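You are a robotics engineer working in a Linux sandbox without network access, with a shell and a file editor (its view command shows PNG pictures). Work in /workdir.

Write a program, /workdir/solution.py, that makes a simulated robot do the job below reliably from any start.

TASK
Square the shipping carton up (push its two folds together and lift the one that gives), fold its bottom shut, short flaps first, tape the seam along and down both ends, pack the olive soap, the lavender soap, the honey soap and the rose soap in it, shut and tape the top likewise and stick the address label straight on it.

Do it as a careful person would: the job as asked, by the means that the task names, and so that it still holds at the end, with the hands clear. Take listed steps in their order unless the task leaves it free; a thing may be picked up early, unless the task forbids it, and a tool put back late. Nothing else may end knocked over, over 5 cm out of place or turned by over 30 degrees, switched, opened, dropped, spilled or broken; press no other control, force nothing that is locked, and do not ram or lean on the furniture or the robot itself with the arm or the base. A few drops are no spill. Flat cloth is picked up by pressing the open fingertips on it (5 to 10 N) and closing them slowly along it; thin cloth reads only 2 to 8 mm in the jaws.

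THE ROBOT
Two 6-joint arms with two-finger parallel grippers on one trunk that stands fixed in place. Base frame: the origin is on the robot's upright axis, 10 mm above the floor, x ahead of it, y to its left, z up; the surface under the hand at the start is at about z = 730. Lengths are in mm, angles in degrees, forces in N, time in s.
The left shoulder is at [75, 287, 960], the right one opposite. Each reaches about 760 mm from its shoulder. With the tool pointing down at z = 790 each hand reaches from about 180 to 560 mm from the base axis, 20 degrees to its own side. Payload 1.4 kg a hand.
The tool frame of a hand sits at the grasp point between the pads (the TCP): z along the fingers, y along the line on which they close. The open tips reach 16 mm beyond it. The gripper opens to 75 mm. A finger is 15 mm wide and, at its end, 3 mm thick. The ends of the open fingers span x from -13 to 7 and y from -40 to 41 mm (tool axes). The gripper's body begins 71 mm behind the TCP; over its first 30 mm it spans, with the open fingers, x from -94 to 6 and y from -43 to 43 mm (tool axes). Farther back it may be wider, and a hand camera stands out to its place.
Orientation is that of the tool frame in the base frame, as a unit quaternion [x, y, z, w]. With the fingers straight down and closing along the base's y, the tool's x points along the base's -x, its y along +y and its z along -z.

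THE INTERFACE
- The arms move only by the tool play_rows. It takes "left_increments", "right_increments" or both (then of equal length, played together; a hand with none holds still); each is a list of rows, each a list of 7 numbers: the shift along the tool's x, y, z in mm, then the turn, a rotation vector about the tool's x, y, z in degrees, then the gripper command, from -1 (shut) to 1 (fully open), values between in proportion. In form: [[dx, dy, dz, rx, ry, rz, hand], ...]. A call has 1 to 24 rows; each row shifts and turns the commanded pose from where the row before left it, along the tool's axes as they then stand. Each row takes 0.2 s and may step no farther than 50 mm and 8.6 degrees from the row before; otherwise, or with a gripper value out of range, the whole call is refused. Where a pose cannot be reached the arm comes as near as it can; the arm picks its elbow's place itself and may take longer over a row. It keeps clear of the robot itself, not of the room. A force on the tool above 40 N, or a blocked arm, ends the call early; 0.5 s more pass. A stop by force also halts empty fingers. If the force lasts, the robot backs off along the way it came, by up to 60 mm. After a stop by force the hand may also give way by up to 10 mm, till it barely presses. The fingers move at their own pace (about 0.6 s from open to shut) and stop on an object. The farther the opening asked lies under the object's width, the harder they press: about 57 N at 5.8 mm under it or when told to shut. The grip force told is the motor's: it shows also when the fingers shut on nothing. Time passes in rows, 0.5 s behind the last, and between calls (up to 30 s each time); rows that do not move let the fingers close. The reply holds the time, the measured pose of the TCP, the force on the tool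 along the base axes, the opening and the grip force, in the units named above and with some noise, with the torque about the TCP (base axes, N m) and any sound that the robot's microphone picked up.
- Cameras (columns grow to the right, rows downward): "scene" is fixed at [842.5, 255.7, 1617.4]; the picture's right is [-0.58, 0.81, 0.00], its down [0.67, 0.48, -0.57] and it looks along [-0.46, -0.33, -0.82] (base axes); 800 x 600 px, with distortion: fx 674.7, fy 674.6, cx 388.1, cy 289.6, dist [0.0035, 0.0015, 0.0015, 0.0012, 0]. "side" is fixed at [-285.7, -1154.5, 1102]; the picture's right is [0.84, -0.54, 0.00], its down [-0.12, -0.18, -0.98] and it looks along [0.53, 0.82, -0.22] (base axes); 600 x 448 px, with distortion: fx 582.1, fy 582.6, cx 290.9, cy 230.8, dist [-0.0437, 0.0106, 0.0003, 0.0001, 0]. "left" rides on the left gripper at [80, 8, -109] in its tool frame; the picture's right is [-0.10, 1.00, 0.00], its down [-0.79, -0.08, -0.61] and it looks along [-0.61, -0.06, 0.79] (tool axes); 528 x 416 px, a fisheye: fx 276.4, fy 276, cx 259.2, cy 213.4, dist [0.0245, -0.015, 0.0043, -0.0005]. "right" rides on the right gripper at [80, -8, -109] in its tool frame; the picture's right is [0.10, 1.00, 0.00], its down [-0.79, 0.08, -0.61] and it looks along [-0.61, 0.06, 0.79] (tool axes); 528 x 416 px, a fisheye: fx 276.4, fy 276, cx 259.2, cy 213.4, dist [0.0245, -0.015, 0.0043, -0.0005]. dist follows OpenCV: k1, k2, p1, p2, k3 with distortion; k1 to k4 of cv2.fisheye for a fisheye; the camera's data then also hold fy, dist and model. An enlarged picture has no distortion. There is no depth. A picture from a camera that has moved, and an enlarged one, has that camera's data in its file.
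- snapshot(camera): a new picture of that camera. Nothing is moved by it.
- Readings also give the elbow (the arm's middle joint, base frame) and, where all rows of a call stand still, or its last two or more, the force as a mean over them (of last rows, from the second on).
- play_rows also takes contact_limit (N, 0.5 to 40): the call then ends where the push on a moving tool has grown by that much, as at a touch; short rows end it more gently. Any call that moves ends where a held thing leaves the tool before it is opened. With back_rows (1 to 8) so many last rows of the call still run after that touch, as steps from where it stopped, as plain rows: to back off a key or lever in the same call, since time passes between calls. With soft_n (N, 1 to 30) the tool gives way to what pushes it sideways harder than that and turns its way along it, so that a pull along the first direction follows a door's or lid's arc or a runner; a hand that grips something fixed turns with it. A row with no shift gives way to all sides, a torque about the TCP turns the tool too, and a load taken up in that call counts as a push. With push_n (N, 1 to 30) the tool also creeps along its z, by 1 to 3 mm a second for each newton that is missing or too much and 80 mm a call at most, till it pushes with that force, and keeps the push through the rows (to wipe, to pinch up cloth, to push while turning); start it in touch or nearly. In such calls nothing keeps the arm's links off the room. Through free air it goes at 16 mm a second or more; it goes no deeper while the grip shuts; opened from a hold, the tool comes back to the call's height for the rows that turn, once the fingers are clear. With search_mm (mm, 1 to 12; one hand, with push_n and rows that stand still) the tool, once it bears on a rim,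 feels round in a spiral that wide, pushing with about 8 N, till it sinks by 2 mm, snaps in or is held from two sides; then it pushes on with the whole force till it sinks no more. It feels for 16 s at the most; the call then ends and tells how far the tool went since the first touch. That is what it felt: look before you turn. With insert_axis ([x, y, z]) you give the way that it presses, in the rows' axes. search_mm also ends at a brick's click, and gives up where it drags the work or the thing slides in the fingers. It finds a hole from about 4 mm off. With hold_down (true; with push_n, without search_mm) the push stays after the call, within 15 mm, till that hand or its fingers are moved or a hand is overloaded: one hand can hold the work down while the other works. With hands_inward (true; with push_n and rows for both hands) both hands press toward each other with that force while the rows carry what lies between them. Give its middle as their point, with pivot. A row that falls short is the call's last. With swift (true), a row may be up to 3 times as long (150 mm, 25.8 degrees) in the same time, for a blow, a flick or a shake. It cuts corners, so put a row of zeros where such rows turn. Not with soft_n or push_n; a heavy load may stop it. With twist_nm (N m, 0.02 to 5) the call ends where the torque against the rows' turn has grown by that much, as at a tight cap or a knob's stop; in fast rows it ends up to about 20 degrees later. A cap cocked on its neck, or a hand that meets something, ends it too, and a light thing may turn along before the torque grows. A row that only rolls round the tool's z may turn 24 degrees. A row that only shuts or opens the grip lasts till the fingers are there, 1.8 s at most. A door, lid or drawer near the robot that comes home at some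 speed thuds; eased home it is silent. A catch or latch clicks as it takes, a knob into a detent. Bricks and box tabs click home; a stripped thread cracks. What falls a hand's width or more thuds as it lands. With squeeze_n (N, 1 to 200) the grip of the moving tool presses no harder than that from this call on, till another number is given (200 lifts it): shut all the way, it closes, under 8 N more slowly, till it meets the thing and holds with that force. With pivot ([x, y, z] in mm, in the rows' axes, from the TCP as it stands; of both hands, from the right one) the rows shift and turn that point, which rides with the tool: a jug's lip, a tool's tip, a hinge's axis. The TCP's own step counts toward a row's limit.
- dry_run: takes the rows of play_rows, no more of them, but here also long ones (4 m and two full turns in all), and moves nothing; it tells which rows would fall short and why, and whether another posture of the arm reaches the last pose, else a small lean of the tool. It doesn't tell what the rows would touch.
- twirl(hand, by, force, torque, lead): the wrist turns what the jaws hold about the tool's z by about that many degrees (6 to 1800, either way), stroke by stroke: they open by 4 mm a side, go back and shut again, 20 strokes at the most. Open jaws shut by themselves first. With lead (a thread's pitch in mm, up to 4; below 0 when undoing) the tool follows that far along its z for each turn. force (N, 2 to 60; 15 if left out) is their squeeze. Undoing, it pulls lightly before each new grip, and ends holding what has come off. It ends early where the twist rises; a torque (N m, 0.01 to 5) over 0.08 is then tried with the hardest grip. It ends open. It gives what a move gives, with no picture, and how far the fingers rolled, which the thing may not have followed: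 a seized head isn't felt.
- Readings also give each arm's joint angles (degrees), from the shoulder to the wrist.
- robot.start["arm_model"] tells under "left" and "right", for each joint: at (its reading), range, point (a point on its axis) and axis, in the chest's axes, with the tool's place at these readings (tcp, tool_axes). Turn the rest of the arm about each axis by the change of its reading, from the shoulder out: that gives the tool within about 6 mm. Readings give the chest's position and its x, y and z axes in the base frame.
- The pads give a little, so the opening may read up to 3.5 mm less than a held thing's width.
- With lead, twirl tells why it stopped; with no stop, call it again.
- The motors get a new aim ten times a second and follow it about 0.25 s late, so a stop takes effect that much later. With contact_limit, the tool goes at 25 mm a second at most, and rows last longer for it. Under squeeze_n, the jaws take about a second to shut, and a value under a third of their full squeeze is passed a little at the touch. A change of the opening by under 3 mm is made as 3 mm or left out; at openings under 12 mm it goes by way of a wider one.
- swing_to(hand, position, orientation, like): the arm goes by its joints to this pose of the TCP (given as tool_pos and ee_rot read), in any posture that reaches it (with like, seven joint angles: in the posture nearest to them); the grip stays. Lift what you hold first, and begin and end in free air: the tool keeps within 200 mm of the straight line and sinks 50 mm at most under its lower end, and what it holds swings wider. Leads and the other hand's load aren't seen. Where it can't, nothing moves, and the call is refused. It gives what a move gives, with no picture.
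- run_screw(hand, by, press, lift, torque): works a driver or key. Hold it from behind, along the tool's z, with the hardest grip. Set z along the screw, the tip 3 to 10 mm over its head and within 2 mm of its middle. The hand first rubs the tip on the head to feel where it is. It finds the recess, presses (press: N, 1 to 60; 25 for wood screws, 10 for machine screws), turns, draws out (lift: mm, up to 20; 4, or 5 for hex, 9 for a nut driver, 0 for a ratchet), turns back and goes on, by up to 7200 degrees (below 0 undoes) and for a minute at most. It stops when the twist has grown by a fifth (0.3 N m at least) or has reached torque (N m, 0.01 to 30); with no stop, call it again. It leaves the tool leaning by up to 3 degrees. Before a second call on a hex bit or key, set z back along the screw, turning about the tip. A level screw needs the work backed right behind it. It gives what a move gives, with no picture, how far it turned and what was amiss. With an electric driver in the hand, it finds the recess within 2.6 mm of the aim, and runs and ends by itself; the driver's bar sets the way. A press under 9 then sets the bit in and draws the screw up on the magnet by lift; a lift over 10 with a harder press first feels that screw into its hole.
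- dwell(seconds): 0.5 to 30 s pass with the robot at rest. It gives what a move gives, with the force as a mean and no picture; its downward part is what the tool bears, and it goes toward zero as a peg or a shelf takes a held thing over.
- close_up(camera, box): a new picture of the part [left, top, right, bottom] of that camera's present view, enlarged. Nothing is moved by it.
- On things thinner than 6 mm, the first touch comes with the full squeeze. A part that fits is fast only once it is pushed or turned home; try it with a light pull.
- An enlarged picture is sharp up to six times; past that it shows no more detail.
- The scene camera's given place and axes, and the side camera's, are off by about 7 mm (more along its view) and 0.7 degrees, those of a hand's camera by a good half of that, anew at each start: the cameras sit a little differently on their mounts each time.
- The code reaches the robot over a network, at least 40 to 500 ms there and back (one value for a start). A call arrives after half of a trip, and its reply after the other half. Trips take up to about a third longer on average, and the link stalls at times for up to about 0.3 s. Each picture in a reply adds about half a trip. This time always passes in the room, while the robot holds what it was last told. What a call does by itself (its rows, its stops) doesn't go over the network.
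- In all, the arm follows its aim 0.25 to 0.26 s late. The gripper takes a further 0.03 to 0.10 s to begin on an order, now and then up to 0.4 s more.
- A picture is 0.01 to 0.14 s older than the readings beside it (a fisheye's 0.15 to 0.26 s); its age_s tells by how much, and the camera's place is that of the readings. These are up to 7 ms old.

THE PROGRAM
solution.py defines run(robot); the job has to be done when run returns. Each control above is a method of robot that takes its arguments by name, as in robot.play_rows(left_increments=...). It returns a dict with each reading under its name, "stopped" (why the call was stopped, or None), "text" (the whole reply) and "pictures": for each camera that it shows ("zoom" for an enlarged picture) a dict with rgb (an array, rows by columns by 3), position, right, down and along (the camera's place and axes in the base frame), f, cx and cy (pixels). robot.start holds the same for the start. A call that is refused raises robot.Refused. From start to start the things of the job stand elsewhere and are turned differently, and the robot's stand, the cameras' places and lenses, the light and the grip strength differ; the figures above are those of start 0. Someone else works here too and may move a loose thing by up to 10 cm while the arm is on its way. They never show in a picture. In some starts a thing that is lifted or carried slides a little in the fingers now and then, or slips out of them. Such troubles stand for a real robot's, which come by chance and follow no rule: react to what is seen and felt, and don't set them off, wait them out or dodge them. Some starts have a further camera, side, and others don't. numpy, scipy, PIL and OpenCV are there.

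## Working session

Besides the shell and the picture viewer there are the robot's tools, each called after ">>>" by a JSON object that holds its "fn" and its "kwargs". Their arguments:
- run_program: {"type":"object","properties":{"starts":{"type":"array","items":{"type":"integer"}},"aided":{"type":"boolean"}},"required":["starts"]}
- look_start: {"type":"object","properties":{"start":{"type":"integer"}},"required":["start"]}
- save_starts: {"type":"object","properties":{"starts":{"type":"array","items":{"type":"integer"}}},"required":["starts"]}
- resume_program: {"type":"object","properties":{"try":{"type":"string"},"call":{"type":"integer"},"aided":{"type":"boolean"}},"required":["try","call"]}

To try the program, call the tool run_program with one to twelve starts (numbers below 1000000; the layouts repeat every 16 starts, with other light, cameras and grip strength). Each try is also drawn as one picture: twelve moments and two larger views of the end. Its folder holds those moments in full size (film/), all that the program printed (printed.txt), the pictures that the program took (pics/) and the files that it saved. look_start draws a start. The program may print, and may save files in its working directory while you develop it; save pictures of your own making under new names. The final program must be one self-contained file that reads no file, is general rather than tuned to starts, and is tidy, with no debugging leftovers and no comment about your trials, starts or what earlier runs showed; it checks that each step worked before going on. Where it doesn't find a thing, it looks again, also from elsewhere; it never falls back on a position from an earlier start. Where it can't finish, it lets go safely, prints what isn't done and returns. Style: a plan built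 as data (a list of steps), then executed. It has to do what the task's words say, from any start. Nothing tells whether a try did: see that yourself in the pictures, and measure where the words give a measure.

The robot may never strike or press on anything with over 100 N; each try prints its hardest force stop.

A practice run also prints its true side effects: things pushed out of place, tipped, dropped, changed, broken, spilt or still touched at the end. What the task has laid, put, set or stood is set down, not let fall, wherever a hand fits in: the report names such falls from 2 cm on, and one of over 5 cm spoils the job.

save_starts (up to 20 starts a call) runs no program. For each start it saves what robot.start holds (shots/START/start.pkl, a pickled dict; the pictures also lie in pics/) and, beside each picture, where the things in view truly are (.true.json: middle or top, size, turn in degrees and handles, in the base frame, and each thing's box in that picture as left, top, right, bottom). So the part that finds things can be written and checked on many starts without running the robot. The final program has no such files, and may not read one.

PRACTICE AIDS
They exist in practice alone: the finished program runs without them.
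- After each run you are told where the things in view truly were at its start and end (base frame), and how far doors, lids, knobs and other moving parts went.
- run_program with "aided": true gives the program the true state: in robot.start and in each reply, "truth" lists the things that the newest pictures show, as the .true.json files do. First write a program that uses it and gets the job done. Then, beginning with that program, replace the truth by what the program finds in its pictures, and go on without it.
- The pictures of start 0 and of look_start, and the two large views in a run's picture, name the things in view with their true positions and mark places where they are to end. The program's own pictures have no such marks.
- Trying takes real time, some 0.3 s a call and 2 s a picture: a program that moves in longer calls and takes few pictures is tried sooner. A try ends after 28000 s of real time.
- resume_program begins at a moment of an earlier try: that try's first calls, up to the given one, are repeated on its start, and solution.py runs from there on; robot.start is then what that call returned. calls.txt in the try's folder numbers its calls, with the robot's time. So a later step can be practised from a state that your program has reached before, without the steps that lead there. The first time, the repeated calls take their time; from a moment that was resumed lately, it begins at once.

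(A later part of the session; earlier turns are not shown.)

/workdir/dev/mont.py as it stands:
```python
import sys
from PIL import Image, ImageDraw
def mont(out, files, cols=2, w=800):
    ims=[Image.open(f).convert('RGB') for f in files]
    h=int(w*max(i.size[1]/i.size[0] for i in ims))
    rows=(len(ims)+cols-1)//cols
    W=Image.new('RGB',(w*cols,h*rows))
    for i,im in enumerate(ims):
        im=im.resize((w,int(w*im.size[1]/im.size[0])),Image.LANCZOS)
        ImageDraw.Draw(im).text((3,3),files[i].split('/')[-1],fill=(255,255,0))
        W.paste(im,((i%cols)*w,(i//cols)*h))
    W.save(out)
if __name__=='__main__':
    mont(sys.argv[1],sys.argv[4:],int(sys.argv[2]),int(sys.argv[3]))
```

```bash
cd /workdir; cat src/e_job.py src/de_carton.py
```

```text
# ---------------------------------------------------------------- what is known of the work

SIGHTS = np.array([turn(Z, way) @ turn(X, -90 - steep) @ turn(Z, roll) @ shift(0, 0, -1) @ turn(X, -14)
                   for way in range(0, 360, 15) for steep in (30, 42, 54, 66, 78) for roll in range(-90, 91, 30)])
OVERVIEW = ((450, 250), (450, 0), (450, -250), (450, -500), (680, -400), (380, -720))
RAKES = fingertips(Z, 12)
RESTS = np.array([(out, back, 110, 65, 0, 0) for out in (0, -20, 15, -40) for back in (-20, -35)])  # the right arm's


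class Job:
    def __init__(self, robot):
        self.rig = Rig(robot)
        self.scene = Scene(self.rig)
        self.lying, self.shear, self.fold_level = None, 2, 0.0
        self.box, self.rim, self.flaps, self.taped = None, None, [0, 0, 0, 0], None
        self.sites, self.attempt, self.gun_amiss = {}, 0, False
        self.packed, self.handled = [], None
        self.peeled, self.label = None, None

    def look(self, side):
        view, hand = self.rig.look(side), self.rig[side]
        note_robot(view, hand.mount @ hand.mount_error)
        view.tints = tints(view, self.scene.casts[side])
        return view

    def sight(self, side, points, steep, far, earlier, toward):
        """The best pose from which a hand's camera sees some points, and how much it is disliked."""
        rig, hand, room = self.rig, self.rig[side], self.rig.room(side)
        cameras = np.concatenate([SIGHTS] * 3)
        reach = np.repeat(vec(1, 0.85, 1.2) * far, len(SIGHTS))
        dislike = np.abs(np.degrees(np.arcsin(cameras[:, 2, 3])) - steep) / 4 + np.abs(reach - far) / 40
        dislike -= 25 * cameras[:, :3, 3] @ toward
        cameras[:, :3, 3] = points.mean(0) + cameras[:, :3, 3] * reach[:, None]
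        poses = cameras @ inv(hand.mount)
        q, margin = inverse(side, poses)
        q, poses, eyes, dislike = (a[margin > 4] for a in (q, poses, cameras[:, :3, 3], dislike))
        if not len(q):
            return np.inf, side, None
        screens = [solid for own in rig.things.values() if distance(points, own).min() > 12 for solid in own]
        unseen = hidden(eyes, points, room.other[0][0], room.other[1] + 10)
        unseen |= entry(eyes[:, None], points - eyes[:, None], screens) < 1
        clearance = room.clearance(side, q, 75, hand.load)
        dislike += np.abs(q - hand.joints).max(1) / 30 + 20 * unseen.mean(1) + np.maximum(0, 45 - clearance) / 3
        dislike += 1000 * (clearance < 12) + sum(15 * step(np.linalg.norm(eyes - view.place[:3, 3], axis=1), 250, 50)
                                                 for view in earlier)
        return dislike.min(), side, poses[dislike.argmin()]

    def watch(self, sides, points, steep=60, far=380, earlier=(), toward=(0, 0, 0)):
        """A picture of some points by one of the given hands, from elsewhere than some earlier ones."""
        rig = self.rig
        sights = [self.sight(side, np.array(points), steep, far, earlier, vec(*toward)) for side in sides]
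        dislike, side, T = min(sights, key=lambda sight: sight[0])
        check(dislike < 500, "no camera gets a good view")
        rig.travel(side, T)
        if rig[side].opening < 70 and not rig[side].holds:
            rig.grip({side: 75})
        rig.rest()
        return self.look(side)

    def free(self, side, coming=()):
        """Take a hand up and out of the other's way, also of some poses that the other is going to take."""
        rig, hand, other = self.rig, self.rig[side], self.rig[OTHER[side]]
        poses = forward(side, RESTS * (1 if side == "right" else vec(-1, 1, 1, 1, 1, 1)))
        centres, radii = sweep(other.side, [other.pose, *coming], 75, other.load)
        marks = sum(Room(rig.table, rig.solids(), (centres, radii + margin)).ease(side, poses[:, None], 75, hand.load)
                    for margin in (0, 50))
        rest = poses[(marks - np.arange(len(poses))).argmax()]
        if sum(apart(rest, hand.goal)) > 5:
            rig.travel(side, rest)

    def approach(self, paths, opening):
        """Bring hands to the beginnings of their paths; any other hand gets out of the way."""
        rig = self.rig
        for side in SIDES:
            other = OTHER[side]
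            if side not in paths or other in paths and rig.room(other, *rig.things).ease(other, [paths[other][:1]])[0] < 15:
                self.free(side, paths[other])
        rig.grip(opening if isinstance(opening, dict) else dict.fromkeys(paths, opening))
        for side, path in paths.items():
            rig.travel(side, path[0])

    def either_hand(self, paths, what, opening, dislike, without=()):
        """The hand and the number of the path that are easiest, of some paths at the carton.

        A rehearsal, which leaves some things out, asks for a margin that the work itself may use up."""
        room = Room(self.rig.table, self.rig.solids("carton", *without))
        marks = np.array([room.ease(side, paths, opening) for side in SIDES])
        check(marks.max() > (1 if without else -6), f"no hand has a clear way to {what}")
        side, k = np.unravel_index(np.where(marks < 1, marks - 999, marks - dislike).argmax(), marks.shape)
        return SIDES[side], k

    def overview(self):
        return [self.watch(SIDES, [(*spot, self.rig.table)], 66, 420) for spot in OVERVIEW]

    def seek(self, name, sides=SIDES):
        """Find a rigid thing again: where it last was, then from elsewhere, then all over the table."""
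        scene, views = self.scene, []
        points = np.vstack([corners(solid) for solid in moved(KINDS[name].solids, scene[name])])
        for far in (330, 400):
            views.append(self.watch(sides, points, 68, far, views))
            if scene.find(name, views, scene[name]):
                return True
        return scene.find(name, views + self.overview())

    def see(self, name, sides=SIDES):
        check(self.seek(name, sides), f"the {name} is not to be seen")

    def confirm(self, side, name):
        """See from a hand over a thing that it still lies where it did."""
        scene, before = self.scene, self.scene[name]
        self.rig.rest()
        check(scene.find(name, [self.look(side)], before), f"the {name} is no longer under the hand")
        if name in SOAP_HUES and apart(before, scene[name])[1] > 90:
            scene.note(name, scene[name] @ turn(Z, 180))
        gap, angle = apart(before, scene[name])
        check(gap < 15 and angle < 10, f"the {name} has been moved")

    def hover(self, side, name, grasp, opening):
        """Go over a thing, ready to take it."""
        self.rig[side].opening = opening
        self.rig.travel(side, shift(0, 0, 60) @ self.scene[name] @ grasp)
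        self.confirm(side, name)

    def rake(self, name, points):
        """Draw a thing that no hand can take toward the robot, with shut fingertips set down behind one of its points."""
        rig, place = self.rig, self.scene[name]
        outline = np.vstack([corners(solid) for solid in rig.things[name]])
        rooms = [Room(rig.table, rig.solids(*without)) for without in ((), (name,))]
        for veer, point, side, behind in product((0, -35, 35), apply(place, points), SIDES, (35, 55, 75, 95)):
            way = level(heading(point - ARM_BASE[side]) + veer)
            before, after = (distance(outline - far * way, rig.solids(name)).min() for far in (0, 70))
            if after < min(before, 5) or self.scene.inland(point - 90 * way) < 10:
                continue
            paths = np.array([shift(*(point + far * way)[:2], rig.table + up)
                              for far, up in ((behind, 80), (behind, 14), (-50, 14), (-35, 14), (-35, 80))]) @ RAKES[:, None]
            paths = paths[inverse(side, paths[:, 1])[1] > 2]
            marks = np.minimum(rooms[0].ease(side, paths[:, :2]), rooms[1].ease(side, paths[:, 2:]))
            if marks.max(initial=0) > 3:
                path = paths[np.where(marks > 3, marks - 30 * paths[:, 0, 2, 2], -99).argmax()]
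                log('  rake', side[0], I(point), veer, behind, 'tilt', round(math.degrees(math.acos(-path[0, 2, 2]))))
                self.approach({side: path}, 0)
                rig.move({side: path[1:]}, speed=60)
                DEV(self, 'raked', [side], point, 420)
                return self.scene.note(name, pose(-70 * way) @ place)
        raise Trouble(f"no hand can move the {name}")

    def note_tube(self, lying, shear):
        self.lying, self.shear = pose((*lying[:2, 3], self.rig.table), rotv(Z * heading(lying[:3, 0]))), shear
        self.rig.things["carton"] = tube_solids(self.lying, shear)

    def note_box(self, box=None, flaps=None, shear=None):
        self.box = self.box if box is None else box
        self.flaps = self.flaps if flaps is None else list(flaps)
        self.shear = shear or self.shear
        self.rig.things["carton"] = carton_solids(self.box, self.rim, self.flaps, self.shear)

    def see_carton(self, sides=SIDES, worked=(), doubt=lambda: False):
        """Find the carton again, lying or standing, and the angles of the flaps that were worked on."""
        views = []
        for allowed in (0.12, 0.2, 0.3):
            before = self.lying if self.box is None else self.box
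            if self.box is None:
                points = np.vstack([corners(solid) for solid in tube_solids(self.lying, self.shear)])
                views.append(self.watch(sides, points, 55, 420, views, -0.4 * self.lying[:3, 1]))
            else:
                self.note_box()
                points = apply(self.box, [(x, y, self.rim) for x in (-110, 0, 110) for y in (-75, 75)])
                views.append(self.watch(sides, points, earlier=views))
            layers = self.scene.layers("carton", views, packed_look if self.packed else card_look, points.mean(0))
            if self.box is None:
                *state, shown, amiss = fit_tube(views, layers, self.lying, self.shear)
                log_carton(self, views, state, shown, amiss, worked)
                self.note_tube(*state)
            else:
                *state, shown, amiss = fit_box(views, layers, self.box, self.rim, self.flaps, self.shear, worked)
                log_carton(self, views, state, shown, amiss, worked)
                self.note_box(*state)
            surprise = vec(*apart(before, state[0])) @ (1, 2) > 60 or len(views) == 1 and doubt()
            if shown > 0.4 and amiss < allowed * shown and not surprise:
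                return views
        raise Trouble("the carton is not to be made out")


# ---------------------------------------------------------------- the opened carton
# Lying, it keeps the flat carton's frame. Standing, its frame lies on the table under its middle, x along the seam.
# Flaps 0 to 3 stand at +x, +y, -x and -y.

RIM_BOTTOM_UP, RIM_UPRIGHT = 167.0, 95.0  # heights of the long flaps' upper creases
RIM_SIDE = 158.0  # its height when it lies on a side with the bottom shut
CREASES = [turn(Z, 180 + 90 * k) @ (shift(-75, 0, 0) if k % 2 else shift(-110, 0, -4)) for k in range(4)]
FLAP_HALVES = (72, 107) * 2


def tube_solids(lying, shear):
    """The carton lying on a long wall, with its short walls at an angle to the table."""
    top = lying @ shift(150 * cs(shear), 0, 4 + 150 * sn(shear))
    return [block(place, (-111, -121, 0), (111, 121, 4)) for place in (lying, top)] + [
        block(lying @ shift(110 * s, 0, 4) @ turn(Y, -shear), (0, -117, 0), (150, 117, -4 * s)) for s in (-1, 1)]


def fit_tube(views, layers, lying, shear):
    """The lying carton's pose and shear, which may be other than expected, and the shares of its outline for and against them."""
    def shape(values):
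        return [[corners(solid) for solid in tube_solids(slid(lying, values), np.clip(values[3], 2, 135))]]

    fits = [fit(views, [layers], shape, (0, 0, 0, shear), (16, 16, 8, 12), 110)]
    if fits[0][2] > 0.08:
        fits += [fit(views, [layers], shape, (0, 0, 0, other), (16, 16, 8, 12), 110)
                 for other in (2, 45, 85) if abs(other - shear) > 20]
    values, shown, amiss = min(fits, key=lambda found: found[2] - 0.2 * found[1])
    return slid(lying, values), np.clip(values[3], 2, 135), shown, amiss


def flap_frame(box, k, rim, shear=90):
    """The middle of a flap's crease, x inward and z up."""
    askew = shift(75 - 75 * sn(shear), 75 * cs(shear), 0) if k % 2 else turn(Z, shear - 90)
    return box @ shift(0, 0, rim) @ CREASES[k] @ askew


def flap_solids(box, rim, angles, shear=90):
    return [block(flap_frame(box, k, rim, shear) @ turn(Y, angle), (-4, -half, 0), (0, half, 75))
            for k, (angle, half) in enumerate(zip(angles, FLAP_HALVES))]


def wall_solids(box, rim, shear=90):
    return [block(flap_frame(box, k, rim, shear), (-4, -half - 7, 4 - rim), (0, half + 7, 0)) for k, half in enumerate(FLAP_HALVES)]


def carton_solids(box, rim, angles, shear=90):
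    """The room that the carton takes up: its body, then its flaps."""
    if rim == RIM_SIDE:
        return [block(box, (-114, -85, 0), (114, 85, rim))]
    return [block(box, (-114, -79, 0), (114, 79, rim))] + flap_solids(box, rim, angles, shear)


def card_solids(box, rim, angles, shear):
    """The card that it is made of; standing on its top flaps, it lets the table show through."""
    if rim != RIM_BOTTOM_UP:
        return carton_solids(box, rim, angles)
    return wall_solids(box, rim, shear) + flap_solids(box, rim, angles, shear)


def flap_angles(views, layers, box, rim, angles, shear, worked):
    """For the flaps that were worked on, the angles that go best with the outline and the edges in the pictures."""
    windows = [Window(view, layer, apply(box, (0, 0, rim)), 230) for view, layer in zip(views, layers)]
    expected, angles = angles, list(angles)
    for k in worked * 2:
        half, crease = FLAP_HALVES[k], flap_frame(box, k, rim, shear)
        solids = wall_solids(box, rim, shear) + flap_solids(box, rim, angles, shear)
        rest = [corners(solid) for solid in card_solids(box, rim, angles, shear)]
        del solids[k - 4], rest[k - 4]
        masks = [without_edges(view, solids) for view in views]

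        def score(angle):
            flap = crease @ turn(Y, angle)
            outline = apply(flap, [(-2, -half, 0), (-2, -half, 75), (-2, half, 75), (-2, half, 0)])
            edges = np.stack([outline[:-1], outline[1:]], 1)
            total = -40 * math.sqrt(abs(angle - expected[k]) + 8)
            for view, w, mask in zip(views, windows, masks):
                facing = step(abs(flap[:3, 0] @ unit(w.eye - flap[:3, 3])), 0.1, 0.4)
                total += w.weight * (w.cover([*rest, outline]) - 0.2).sum()
                total += 8 * facing * edge_support(view, mask, edges, solids)
            return total

        angles[k] = max(range(-50, 94, 2), key=score)
    return angles


def fit_box(views, layers, box, rim, angles, shear, worked):
    """The standing carton's pose, flaps and shear near the given ones, and the shares of its outline for and against them."""
    def state(values):
        bent = np.minimum(angles + free @ values[4:], np.maximum(angles, 0))  # An inward lean hardly shows in the outline.
        return slid(box, values), rim, bent, shear + loose * values[3]

    def shape(values):
        return [[corners(solid) for solid in card_solids(*state(values))]]

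    loose = rim == RIM_BOTTOM_UP and angles[3] < 35
    for steps in (16, 4):
        angles = np.where(np.abs(angles) < 12, 0, angles)
        free = np.eye(4)[:, np.abs(angles) < 35]
        count = free.shape[1]
        values, shown, amiss = fit(views, [layers], shape, np.zeros(4 + count), steps * vec(1, 1, *[0.5] * (2 + count)), 100,
                                   vec(0, 0, 0, 5, *[60] * count))
        box, _, angles, shear = state(values)
        angles = flap_angles(views, layers, box, rim, angles, shear, worked)
    return box, angles, shear, shown, amiss
```

```bash
cd /workdir; ls runs/101_start180 | head -100 | tr '\n' ' '; echo; ls runs/101_start172 | tr '\n' ' ' | cut -c1-2500; sed -n 355,378p runs/101_start180/calls.txt | cut -c1-160
```

```text
000_scene_leave.png 001_scene_bent.png 002_scene_nudged.png 003_scene_nudged.png 004_scene_pinched.png 005_scene_towed.png 006_scene_short.png 007_scene_short.png 008_scene_wedge.png 009_scene_near55.png 010_scene_both.png 011_scene_slide.png 012_scene_slid.png 013_scene_roll.png 014_scene_roll.png 015_scene_roll.png 016_scene_clasp.png 017_scene_clasp.png 018_scene_pinched.png 019_scene_fail.png 020_scene_clasp.png 021_scene_pinched.png 022_scene_fail.png 023_scene_clasp.png 024_scene_pinched.png 025_scene_fail.png 026_scene_clasp.png 027_scene_pinched.png 028_scene_fail.png 029_scene_clasp.png 030_scene_pinched.png 031_scene_fail.png 032_scene_clasp.png 033_scene_pinched.png 034_scene_fail.png 035_scene_clasp.png 036_scene_pinched.png 037_scene_fail.png 038_scene_clasp.png 039_scene_pinched.png 040_scene_fail.png calls.txt film film.png log.txt pics printed.txt rec_0058_survey.pkl rec_0063_honey.pkl rec_0067_honey.pkl rec_0080_carton.pkl rec_0094_carton.pkl rec_0107_carton.pkl rec_0138_carton.pkl rec_0146_carton.pkl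 rec_0155_carton.pkl rec_0170_carton.pkl rec_0185_carton.pkl rec_0198_carton.pkl rec_0210_carton.pkl rec_0227_carton.pkl rec_0240_carton.pkl rec_0245_gun.pkl rec_0250_gun.pkl rec_0260_gun.pkl rec_0264_gun.pkl rec_0268_held.pkl rec_0276_held.pkl rec_0301_held.pkl rec_0307_gun.pkl rec_0311_carton.pkl rec_0314_tape.pkl rec_0318_tape.pkl rec_0335_carton.pkl rec_0348_carton.pkl rec_0352_stance.pkl rec_0375_carton.pkl rec_0378_carton.pkl rec_0391_carton.pkl rec_0407_carton.pkl rec_0420_carton.pkl rec_0436_carton.pkl rec_0449_carton.pkl rec_0465_carton.pkl rec_0468_carton.pkl rec_0482_carton.pkl rec_0498_carton.pkl rec_0501_carton.pkl rec_0515_carton.pkl rec_0531_carton.pkl rec_0544_carton.pkl rec_0560_carton.pkl rec_0573_carton.pkl s1.pkl s10.pkl s11.pkl s12.pkl s13.pkl s14.pkl s2.pkl 
000_scene_leave.png 001_scene_leave.png 002_scene_leave.png 003_scene_bent.png 004_scene_pinched.png 005_scene_towed.png 006_scene_short.png 007_scene_short.png 008_scene_wedge.png 009_scene_near55.png 010_scene_both.png 011_scene_slide.png 012_scene_slid.png 013_scene_roll.png 014_scene_roll.png 015_scene_roll.png 016_scene_fail.png 017_scene_fail.png 018_scene_fail.png 019_scene_fail.png 020_scene_fail.png 021_scene_fail.png 022_scene_fail.png 023_scene_fail.png calls.txt film film.png log.txt pics printed.txt rec_0058_survey.pkl rec_0063_olive.pkl rec_0067_olive.pkl rec_0080_lavender.pkl rec_0083_lavender.pkl rec_0096_honey.pkl rec_0100_honey.pkl rec_0114_carton.pkl rec_0128_carton.pkl rec_0158_carton.pkl rec_0174_carton.pkl rec_0189_carton.pkl rec_0202_carton.pkl rec_0215_carton.pkl rec_0232_carton.pkl rec_0244_carton.pkl rec_0249_gun.pkl rec_0254_gun.pkl rec_0264_gun.pkl rec_0268_gun.pkl rec_0272_held.pkl rec_0280_held.pkl rec_0305_held.pkl rec_0311_gun.pkl rec_0315_carton.pkl rec_0318_carton.pkl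 rec_0321_tape.pkl rec_0324_tape.pkl rec_0328_tape.pkl rec_0331_tape.pkl rec_0334_tape.pkl rec_0338_tape.pkl rec_0346_carton.pkl rec_0349_carton.pkl rec_0352_tape.pkl rec_0355_tape.pkl rec_0358_tape.pkl rec_0361_tape.pkl rec_0364_tape.pkl rec_0367_tape.pkl rec_0370_tape.pkl rec_0373_tape.pkl rec_0376_tape.pkl rec_0384_carton.pkl rec_0387_carton.pkl rec_0390_tape.pkl rec_0393_tape.pkl rec_0396_tape.pkl rec_0399_tape.pkl rec_0402_tape.pkl rec_0405_tape.pkl rec_0409_tape.pkl rec_0417_carton.pkl rec_0420_carton.pkl rec_0423_tape.pkl rec_0426_tape.pkl rec_0429_tape.pkl rec_0432_tape.pkl rec_0435_tape.pkl rec_0438_tape.pkl rec_0441_tape.pkl rec_0444_tape.pkl rec_0447_tape.pkl rec_0455_carton.pkl rec_0458_carton.pkl rec_0461_tape.pkl rec_0464_tape.pkl rec_0467_tape.pkl rec_0470_tape.pkl rec_0474_tape.pkl rec_0477_tape.pkl rec_0480_tape.pkl rec_0483_tape.pkl rec_0487_tape.pkl rec_0495_carton.pkl rec_0498_carton.pkl rec_0501_tape.pkl rec_0504_tape.pkl rec_0507_tape.pkl rec_0510_tape.pkl rec_0513_tape.pkl rec_0516_tape.pkl rec_0519_tape.pkl rec_0522_tape.pkl rec_0525_tape.pkl rec_0533_carton.pkl rec_0536_carton.pkl rec_0539_tape.pkl rec_0542_tape.pkl rec_0545_tape.pkl rec_0548_tape.pkl rec_0551_tape.pkl rec_0554_tape.pkl rec_0558_tape.pkl rec_0566_carton.pkl rec_0569_carton.pkl rec_0572_tape.pkl rec_0575_tape.pkl rec_0578_tape.pkl rec_0581_tape.pkl rec_0584_tape.pkl rec_0587_tape.pkl rec_0590_tape.pkl rec_0593_tape.pkl rec_0596_tape.pkl s1.pkl s10.pkl s11.pkl s2.pkl s3.
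355 640.8 s play_rows
356 643.9 s play_rows
357 646.5 s play_rows
358 647.3 s play_rows
359 648.1 s play_rows
360 648.9 s play_rows
361 649.0 s close_up
362 653.1 s play_rows
363 653.2 s close_up
364 654.1 s play_rows
365 654.9 s play_rows
366 656.1 s play_rows
367 658.5 s play_rows
368 659.4 s play_rows
369 660.2 s swing_to
370 663.4 s play_rows
371 664.2 s swing_to
372 667.5 s play_rows
373 668.9 s play_rows
374 670.0 s dwell
375 670.1 s snapshot
376 673.5 s play_rows
377 674.6 s dwell
378 674.7 s snapshot
```

```bash
cd /workdir; python3 dev/mont.py dev/m.png 3 480 runs/101_start172/01{3,4,5,6}_scene*.png runs/101_start180/01{8,9}_scene*.png
```

```text
(no output)
```

View /workdir/dev/m.png

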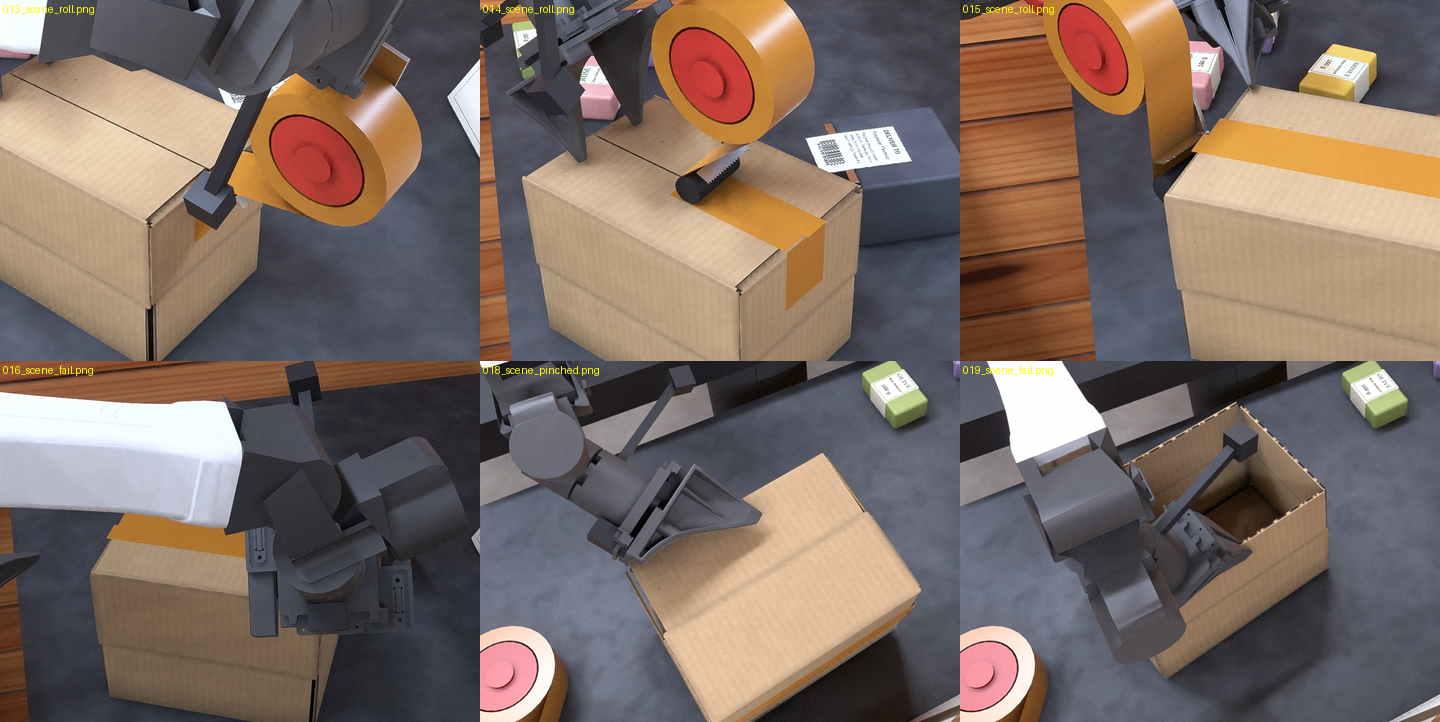

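```bash
cd /workdir; for d in runs/089_* runs/101_* runs/09[5-9]_* runs/100_*; do [ -f $d/log.txt ] || continue; awk -v n=$(basename $d) '/^#/{st=$1} /^   brace/{b[++k%2]=$0} /roller .* at -135,-16/{r1=$2} /roller .* at -126,-55,55/{r=$2; want=1} /brace/&&!want{b1=$2" "$3" "$4} /brace/&&want{b2=$3} want&&/ carton /{print n, st, "br", b1, b2, "roll", r1, r, "d", $6; want=0}' $d/log.txt; done; grep -n "def log_roller" -A14 dev/base.py dev/stand.py
```

```text
089_start144 #11 br -85,58,5 -95,54,-13 2,0,25 0,1,27 roll 2,-2,1 5,-6,2 d 0,0,0
089_start144 #24 br -40,58,5 -56,55,-17 0,-1,26 -1,-1,26 roll 0,4,4 4,-2,5 d -1,-2,0
089_start147 #11 br -85,58,5 -97,55,-13 0,0,25 -1,-1,25 roll -1,5,5 4,-2,6 d -3,0,0
089_start147 #24 br -40,58,5 -59,58,-16 1,2,26 1,1,25 roll -1,3,4 5,-3,5 d -3,0,-1
089_start148 #11 br -85,58,5 -96,58,-11 1,-1,27 0,-1,27 roll 0,-2,0 5,-6,3 d -4,-1,-1
089_start148 #24 br -40,58,5 -59,58,-16 3,2,27 2,0,26 roll -1,-1,1 4,-6,2 d -2,-1,0
089_start151 #11 br -85,58,5 -96,60,-13 2,1,26 2,2,25 roll 2,0,4 8,-6,6 d 1,2,2
089_start151 #24 br -40,58,5 -57,59,-17 0,1,24 2,0,24 roll 0,1,1 6,-5,3 d 2,1,0
089_start152 #11 br -85,58,58 -98,66,-2 -2,-1,15 -1,-2,12 roll 0,3,5 17,-8,12 d 12,20,10
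089_start152 #24 br -40,58,5 -56,58,-17 -1,0,26 0,0,26 roll 0,2,5 5,-2,6 d -1,-1,0
089_start153 #11 br -85,58,5 -98,50,-13 0,1,26 0,0,25 roll 0,2,6 3,-2,7 d -3,1,0
089_start153 #24 br -55,58,5 -69,55,-13 2,1,26 0,0,25 roll 0,2,7 3,-2,8 d -2,2,1
089_start154 #11 br -70,58,5 -81,60,-13 1,0,27 1,0,27 roll -4,1,1 3,-5,5 d -4,-1,0
089_start154 #24 br -40,58,5 -58,59,-16 -2,0,27 -1,0,26 roll -3,2,3 5,-5,5 d 0,-2,1
089_start155 #11 br -85,58,5 -98,55,-14 1,1,28 1,0,28 roll 2,3,8 5,1,10 d -3,2,-2
089_start155 #24 br -40,58,5 -55,55,-16 0,-1,27 0,1,26 roll 0,5,7 5,-1,10 d -1,0,1
089_start156 #11 br -85,58,5 -95,55,-14 0,-1,26 1,0,27 roll 0,3,8 5,-3,9 d -5,0,-1
089_start156 #24 br -40,58,5 -55,54,-17 1,0,27 -1,0,26 roll 0,-1,8 3,-3,8 d -4,-1,-1
089_start157 #11 br -85,58,5 -94,56,-13 1,1,26 1,1,25 roll 0,1,4 6,-5,6 d -1,-1,-1
089_start157 #24 br -40,58,5 -56,59,-16 0,1,26 0,1,26 roll 1,0,1 6,-5,3 d -1,2,1
089_start159 #11 br -85,58,5 -99,57,-13 1,2,25 2,0,25 roll 0,-1,4 3,-4,6 d -3,1,0
089_start159 #24 br -40,58,5 -59,55,-16 0,1,26 1,0,26 roll 0,0,3 5,-7,4 d -2,2,1
101_start169 #11 br -85,58,5 -96,56,-13 1,0,26 1,-1,26 roll -1,-1,6 2,-4,9 d -3,3,-2
101_start169 #24 br -55,58,5 -70,56,-14 2,2,25 1,0,26 roll 2,2,5 7,-2,6 d 1,4,0
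101_start170 #11 br -85,58,5 -95,58,-12 -1,-1,24 0,0,24 roll 2,4,4 3,1,5 d -3,-1,-1
101_start170 #24 br -40,58,5 -53,57,-16 2,1,26 0,0,26 roll 1,2,5 5,-2,7 d 0,1,0
101_start171 #11 br -85,58,5 -97,56,-12 0,0,24 -1,0,23 roll -2,3,7 6,-3,10 d -1,2,0
101_start171 #24 br -40,58,5 -54,54,-15 0,1,25 0,-1,24 roll -2,6,5 7,-3,8 d -1,1,0
101_start172 #11 br -85,58,58 -101,65,-2 -2,0,14 0,1,11 roll 0,2,6 27,-19,17 d 22,50,24
101_start177 #11 br -70,58,5 -84,51,-13 1,0,26 1,1,26 roll 0,5,8 4,-1,9 d -5,-2,-2
101_start177 #24 br -40,58,5 -56,58,-15 -1,-1,23 1,0,24 roll 0,10,7 5,4,8 d -1,0,0
101_start178 #11 br -85,58,5 -98,55,-13 -1,-1,26 1,0,26 roll 0,2,2 4,-3,3 d -3,2,-1
101_start178 #24 br -55,58,5 -70,58,-15 1,0,25 -1,1,27 roll 1,3,2 5,-2,2 d -3,-1,-1
101_start180 #11 br -85,58,5 -91,57,-14 3,0,25 1,0,24 roll 0,4,-4 3,0,-2 d 0,50,1
101_start181 #11 br -85,58,5 -99,59,-13 1,1,24 1,1,24 roll 2,4,5 5,-1,7 d -1,-1,-1
101_start181 #24 br -40,58,5 -59,56,-16 -2,0,24 0,0,25 roll 0,4,7 5,-3,9 d -4,0,-1
101_start182 #11 br -70,58,5 -84,52,-15 -1,0,26 -1,-1,26 roll 3,0,6 4,-3,8 d -5,0,-1
101_start182 #24 br -40,58,5 -57,58,-16 -1,-1,23 0,0,25 roll 2,2,7 4,-2,8 d -2,1,-1
101_start189 #11 br -85,58,5 -96,56,-13 0,-1,27 2,-1,26 roll 2,-1,4 5,-4,5 d -1,2,-2
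101_start189 #24 br -40,58,5 -55,58,-16 1,1,28 -2,0,27 roll 1,3,1 5,-2,2 d -3,0,0
101_start190 #11 br -85,58,5 -97,55,-14 -1,-1,26 -1,0,27 roll 3,1,3 4,-2,3 d -1,4,1
101_start190 #24 br -70,58,5 -86,57,-14 0,0,25 1,0,25 roll 2,1,4 4,-3,5 d 0,0,0
101_start191 #11 br -85,58,5 -94,57,-13 1,-1,26 1,0,26 roll 1,1,5 4,-3,6 d -4,2,0
101_start191 #24 br -40,58,5 -58,60,-16 3,1,26 2,0,26 roll 0,2,5 5,-4,7 d -3,2,0
095_start173 #11 br -70,58,5 -81,60,-14 1,0,26 1,0,26 roll 1,2,6 2,-1,6 d -5,2,1
095_start173 #24 br -55,58,5 -72,58,-15 1,1,25 1,1,25 roll -1,0,5 6,-4,6 d -2,1,1
dev/stand.py:25:def log_roller(job,top,stops):
dev/stand.py-26-    h=job.rig['right']; p=apply(h.pose@h.held,ROLLER)
dev/stand.py-27-    if len(stops)>1: log('   roller',I(apply(inv(top),p)-(stops[-1][0],0,stops[-1][1])),'at',I(stops[-1]))
dev/stand.py-28-    if len(stops)==2: DEV(job,'roll',(),p,380)
dev/stand.py-29-def DEV(job,tag,hs=(),p=None,size=480,cam='scene'):
dev/stand.py-30-    rig=job.rig
dev/stand.py-31-    if OFFLINE: return
dev/stand.py-32-    if hs: show(rig,tag,hs)
dev/stand.py-33-    if PICS and job.lying is not None: rig.robot.zoom(cam,(apply(job.lying,(60,0,60)) if job.box is None else apply(job.box,(0,0,job.rim))) if p is None else p,size,tag.split()[0])
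dev/stand.py-34-def keep_job(job,name): keep(job.rig,name,state=state_of(job))
dev/stand.py-35-def load_job(robot,path):
dev/stand.py-36-    rig,spy,d=load(robot,path); z=dict(ZERO_ERRORS); job=Job(spy); ZERO_ERRORS.update(z); job.rig=job.scene.rig=rig; st=dict(d['state']); vars(job.scene).update(st.pop('scene')); vars(job).update(st); return job
dev/stand.py-37-def dev_run(robot,first=0,last=99,path=None,tries=1,resume=()):
dev/stand.py-38-    if robot.start['time_s']>1:
dev/stand.py-39-        def miss(p): d=pickle.load(open(f'/workdir/runs/{p[0]}/s{p[1]}.pkl','rb')); return sum(np.linalg.norm(d['hands'][h]['read'][:3,3]-robot.start[h+'_tool_pos']) for h in SIDES)
```

```bash
cd /workdir; sed -n 1,266p src/b_rig.py
```

```text
# ---------------------------------------------------------------- the robot

FELL_SHORT = r"(left|right) hand out of reach.*?row (\d+).*?short by ([\d.]+) mm and ([\d.]+) degrees"


def camera_pose(picture):
    R = np.column_stack([picture["right"], picture["down"], picture["along"]])
    return pose(picture["position"], Rotation.from_matrix(R).as_matrix())


class View:
    """A picture together with the place and lens of its camera."""

    def __init__(self, picture, place):
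        self.rgb = np.ascontiguousarray(picture["rgb"])
        self.place = place
        self.focal = vec(picture["f"], picture.get("fy", picture["f"]))
        self.centre = vec(picture["cx"], picture["cy"])
        self.fisheye = picture.get("model") == "fisheye"
        self.dist = picture.get("dist")

    def stretch(self, t):
        k = self.dist
        return 1 + t**2 * (k[0] + t**2 * (k[1] + t**2 * (k[2] + t**2 * k[3])))

    def project(self, points):
        p = apply(inv(self.place), points)
        if self.fisheye:
            r = np.maximum(np.hypot(p[..., 0], p[..., 1]), 1e-9)
            t = np.minimum(np.arctan2(r, p[..., 2]), 1.7)
            scale = t * self.stretch(t) / r
        else:
            scale = 1 / np.maximum(p[..., 2], 1.0)
        return p[..., :2] * scale[..., None] * self.focal + self.centre

    def own_rays(self, pixels):
        a = (np.asarray(pixels, float) - self.centre) / self.focal
        r = np.maximum(np.linalg.norm(a, axis=-1, keepdims=True), 1e-9)
        t = np.arctan(r)
        if self.fisheye:
            for _ in range(8):
                t = r / self.stretch(t)
        return np.concatenate([a / r * np.sin(t), np.cos(t)], axis=-1)

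    def rays(self, pixels):
        return self.own_rays(pixels) @ self.place[:3, :3].T

    def sample(self, points, image=None):
        """Colours (or another layer's values) seen at a 2-D array of points; zero outside the picture."""
        uv = self.project(points).astype(np.float32)
        return cv2.remap(self.rgb if image is None else image, uv[..., 0], uv[..., 1], cv2.INTER_LINEAR)


class Hand:
    """One arm: what it was last told, and how its true pose differs from the motors' readings."""

    def __init__(self, side, reading):
        self.side = side
        ZERO_ERRORS[side] = np.zeros(6)
        self.mount = None
        self.mount_error = self.base_error = np.eye(4)
        self.note(reading)
        self.aim, self.astray = self.read, False
        self.pressing_at = None
        self.opening = self.width
        self.release()

    def take(self, name, held, weight, middle, balls):
        """Note a thing in the fingers: its pose in the tool's axes, and its weight, middle and bulk in its own."""
        self.holds, self.held = name, held
        self.burden = (weight * Z, apply(held, middle))
        self.load = np.c_[apply(held, balls[:, :3]), balls[:, 3]]

    def release(self):
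        self.take(None, np.eye(4), 0, TIP, NO_LOAD)

    def note(self, reading):
        side = self.side
        self.joints = joints_read(side, reading)
        self.read = forward(side, self.joints)
        self.read[:3, 3] = reading[side + "_tool_pos"]
        self.force = vec(*reading.get(side + "_mean force", reading[side + "_wrist_force"]))
        self.width = reading[side + "_gripper_width"]

    def give_up_aim(self):
        self.aim, self.pressing_at, self.astray = self.read, None, True

    def row(self, A, B):
        step = inv(A) @ B
        return [float(v) for v in (*step[:3, 3], *logr(step[:3, :3]), np.clip(self.opening / 37.5 - 1, -1, 1))]

    def to_true(self, T):
        q = inverse(self.side, T)[0]
        return self.base_error @ forward(self.side, q + ZERO_ERRORS[self.side] + sag(self.side, q))

    def to_read(self, T):
        q = inverse(self.side, inv(self.base_error) @ T)[0] - ZERO_ERRORS[self.side]
        return forward(self.side, np.clip(q - sag(self.side, q), JOINT_LOW - 1, JOINT_HIGH + 1))

    @property
    def pose(self):
        return self.to_true(self.read)

    @property
    def goal(self):
        return self.to_true(self.aim) if self.pressing_at is None else self.pressing_at


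class Rig:
    """Moves the hands through true poses, round what is known to stand on the table, and takes pictures."""

    def __init__(self, robot):
        self.robot = robot
        self.hands = {side: Hand(side, robot.start) for side in SIDES}
        self.reply = robot.start
        self.table = 740.0
        self.things = {}

    def __getitem__(self, side):
        return self.hands[side]

    def note(self, reply, touch=False, moving=()):
        """Take in the readings. After a stop, the robot goes on from where the stopped hand is."""
        self.reply, stopped = reply, reply["stopped"]
        for hand in self.hands.values():
            hand.note(reply)
        if stopped and not touch:
            for side in SIDES:
                self[side].astray = True
                if side in stopped or side in moving:
                    self[side].give_up_aim()
            raise Trouble(stopped)

    def solids(self, *without):
        return [BEAM, MAST] + [solid for name, own in self.things.items() if name not in without for solid in own]

    def room(self, side, *without, more=()):
        """What one hand has to keep clear of: the table, the things on it and the other arm."""
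        other = self[OTHER[side]]
        return Room(self.table, self.solids(*without) + list(more), sweep(other.side, [other.pose], other.width, other.load))

    def move(self, paths, speed=150.0, spin=40.0, push=None, **options):
        """Take each hand through its poses (mm and degrees a second), exerting the forces in push on the way.

        Tells whether it ended at a touch that was asked for; any other stop is a trouble."""
        hands, ahead = [self[side] for side in paths], []
        for hand in hands:
            path = np.reshape(paths[hand.side], (-1, 4, 4))
            hand.pressing_at = path[-1]
            forces, at = (push or {}).get(hand.side, (np.zeros(3), TIP))
            ahead.append([hand.to_read(lean(hand.side, T, [(F, at), hand.burden]))
                          for T, F in zip(path, np.broadcast_to(forces, (len(path), 3)))])
        ahead = [[own[min(k, len(own) - 1)] for own in ahead] for k in range(max(map(len, ahead)))]
        stuck = 0
        while ahead:
            aims = [[hand.aim for hand in hands]]
            for target in ahead:
                legs = list(zip(aims[-1], target))
                spans = np.array([apart(*leg) for leg in legs]) / (0.2 * min(speed, 240), 0.2 * min(spin, 42))
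                n = max(1, math.ceil(spans.max() - 1e-6))
                aims += [[blend(*leg, (i + 1) / n) for leg in legs] for i in range(n)]
            done, short = self.play(hands, aims[:25], options)
            if self.reply["stopped"]:
                return True
            ahead = aims[done + 1:]
            if short:
                ahead, stuck = ahead[2:] or ahead[-1:], stuck + 1
            if stuck > 6:
                for hand in hands:
                    hand.pressing_at = hand.pose
                raise Trouble("an arm cannot follow its way")
        return False

    def play(self, hands, aims, options):
        """One call. Tells how many rows were played, and whether the last of them fell short."""
        parts = list(zip(*aims))
        rows = {hand.side + "_increments": [hand.row(A, B) for A, B in zip(part, part[1:])] for hand, part in zip(hands, parts)}
        self.note(self.robot.play_rows(**rows, **options), "contact_limit" in options, [hand.side for hand in hands])
        short = {side: rest for side, *rest in re.findall(FELL_SHORT, self.reply["text"])}
        done = max((int(row) for row, *_ in short.values()), default=len(aims) - 1)
        for hand, part in zip(hands, parts):
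            hand.aim = part[done]
            if self.reply["stopped"]:
                hand.aim, hand.pressing_at = self.nearest(part, hand.read), None
            elif hand.side in short:
                missing = vec(*short[hand.side][1:]).sum() / (sum(apart(part[done - 1], part[done])) + 1e-6)
                hand.aim, hand.astray = blend(part[done], part[done - 1], min(missing, 1)), True
        return done, bool(short)

    @staticmethod
    def nearest(part, T):
        between = [blend(A, B, s) for A, B in zip(part, part[1:]) for s in np.linspace(0, 1, 12)]
        return min(between, key=lambda A: sum(apart(A, T)))

    def swing(self, goals, **options):
        """Go through the poses by the joints."""
        stages = {side: inverse(side, np.array([self[side].goal, *np.reshape(T, (-1, 4, 4))]))[0]
                  for side, T in goals.items()}
        paths = {side: [] for side in goals}
        for k in range(min(map(len, stages.values())) - 1):
            n, worst = 1, 1.0
            while worst >= 1:
                n = math.ceil(n * worst)
                legs = {side: forward(side, np.linspace(q[k], q[k + 1], n + 1)) for side, q in stages.items()}
                worst = max((vec(*apart(A, B)) / (45, 8)).max() for leg in legs.values() for A, B in zip(leg, leg[1:]))
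            for side, leg in legs.items():
                paths[side] += list(leg[1:])
        return self.move(paths, **{"speed": 240, "spin": 42, **options})

    def travel(self, side, T, *without):
        """Go to a pose in free air by a way that is clear."""
        hand = self[side]
        self.swing({side: self.room(side, *without).route(side, hand.goal, T, max(hand.opening, hand.width), hand.load)})
        if vec(*apart(hand.pose, T)) @ (1, 2) > 40:
            hand.give_up_aim()
            raise Trouble(f"the {side} hand has not got where it should")
        if hand.astray:
            with suppress(self.robot.Refused):
                self.note(self.robot.swing_to(hand=side, position=hand.aim[:3, 3].tolist(), like=joints_told(side, hand.joints),
                                              orientation=Rotation.from_matrix(hand.aim[:3, :3]).as_quat().tolist()))
                hand.astray = False

    def feel_table(self, side, T):
        """Lower a hand that is over a pose in which it should just touch; tells how much higher it does."""
        hand = self[side]
        for believed in (1, 3, 6, 6):  # The joints' friction may feel like a touch.
            touched = self.move({side: shift(0, 0, -14) @ T}, speed=20, contact_limit=4)
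            if not touched or hand.pose[2, 3] < T[2, 3] + believed:
                break
        return hand.pose[2, 3] - T[2, 3]

    def land(self, poses, speed=40):
        """Lower hands onto poses, making up for how far the joints' friction holds them back. Tells the shifts that this takes."""
        self.move({side: shift(0, 0, 7) @ T for side, T in poses.items()}, speed=speed)
        lags = {side: (apply(self[side].pose, TIP) - apply(T, TIP))[2] - 7 for side, T in poses.items()}
        log('   lag', I(lags.values()))
        lower = {side: shift(0, 0, -np.clip(lag, -3, 12)) for side, lag in lags.items()}
        self.move({side: lower[side] @ T for side, T in poses.items()}, speed=speed)
        return lower

    def ease_off(self, *sides):
        self.move({side: self[side].goal for side in sides}, speed=80)

    def grip(self, openings, squeeze=200):
        for side, opening in openings.items():
            self[side].opening = opening
        rows = {side + "_increments": [self[side].row(np.eye(4), np.eye(4))] * 2 for side in openings}
        self.note(self.robot.play_rows(**rows, squeeze_n=squeeze))

    def rest(self, seconds=0.5):
        self.note(self.robot.dwell(seconds=seconds))

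    def look(self, side, box=None):
        if box is None:
            picture = self.robot.snapshot(camera=side)["pictures"][side]
        else:
            picture = self.robot.close_up(camera=side, box=[int(v) for v in box])["pictures"]["zoom"]
        hand = self[side]
        read = camera_pose(picture) @ inv(hand.mount)
        view = View(picture, hand.to_true(read) @ hand.mount @ hand.mount_error)
        view.side, view.read = side, read
        view.arms = {own.side: (own.joints, own.width, NO_LOAD if own.holds == "label" else own.load)
                     for own in self.hands.values()}
        return view
```

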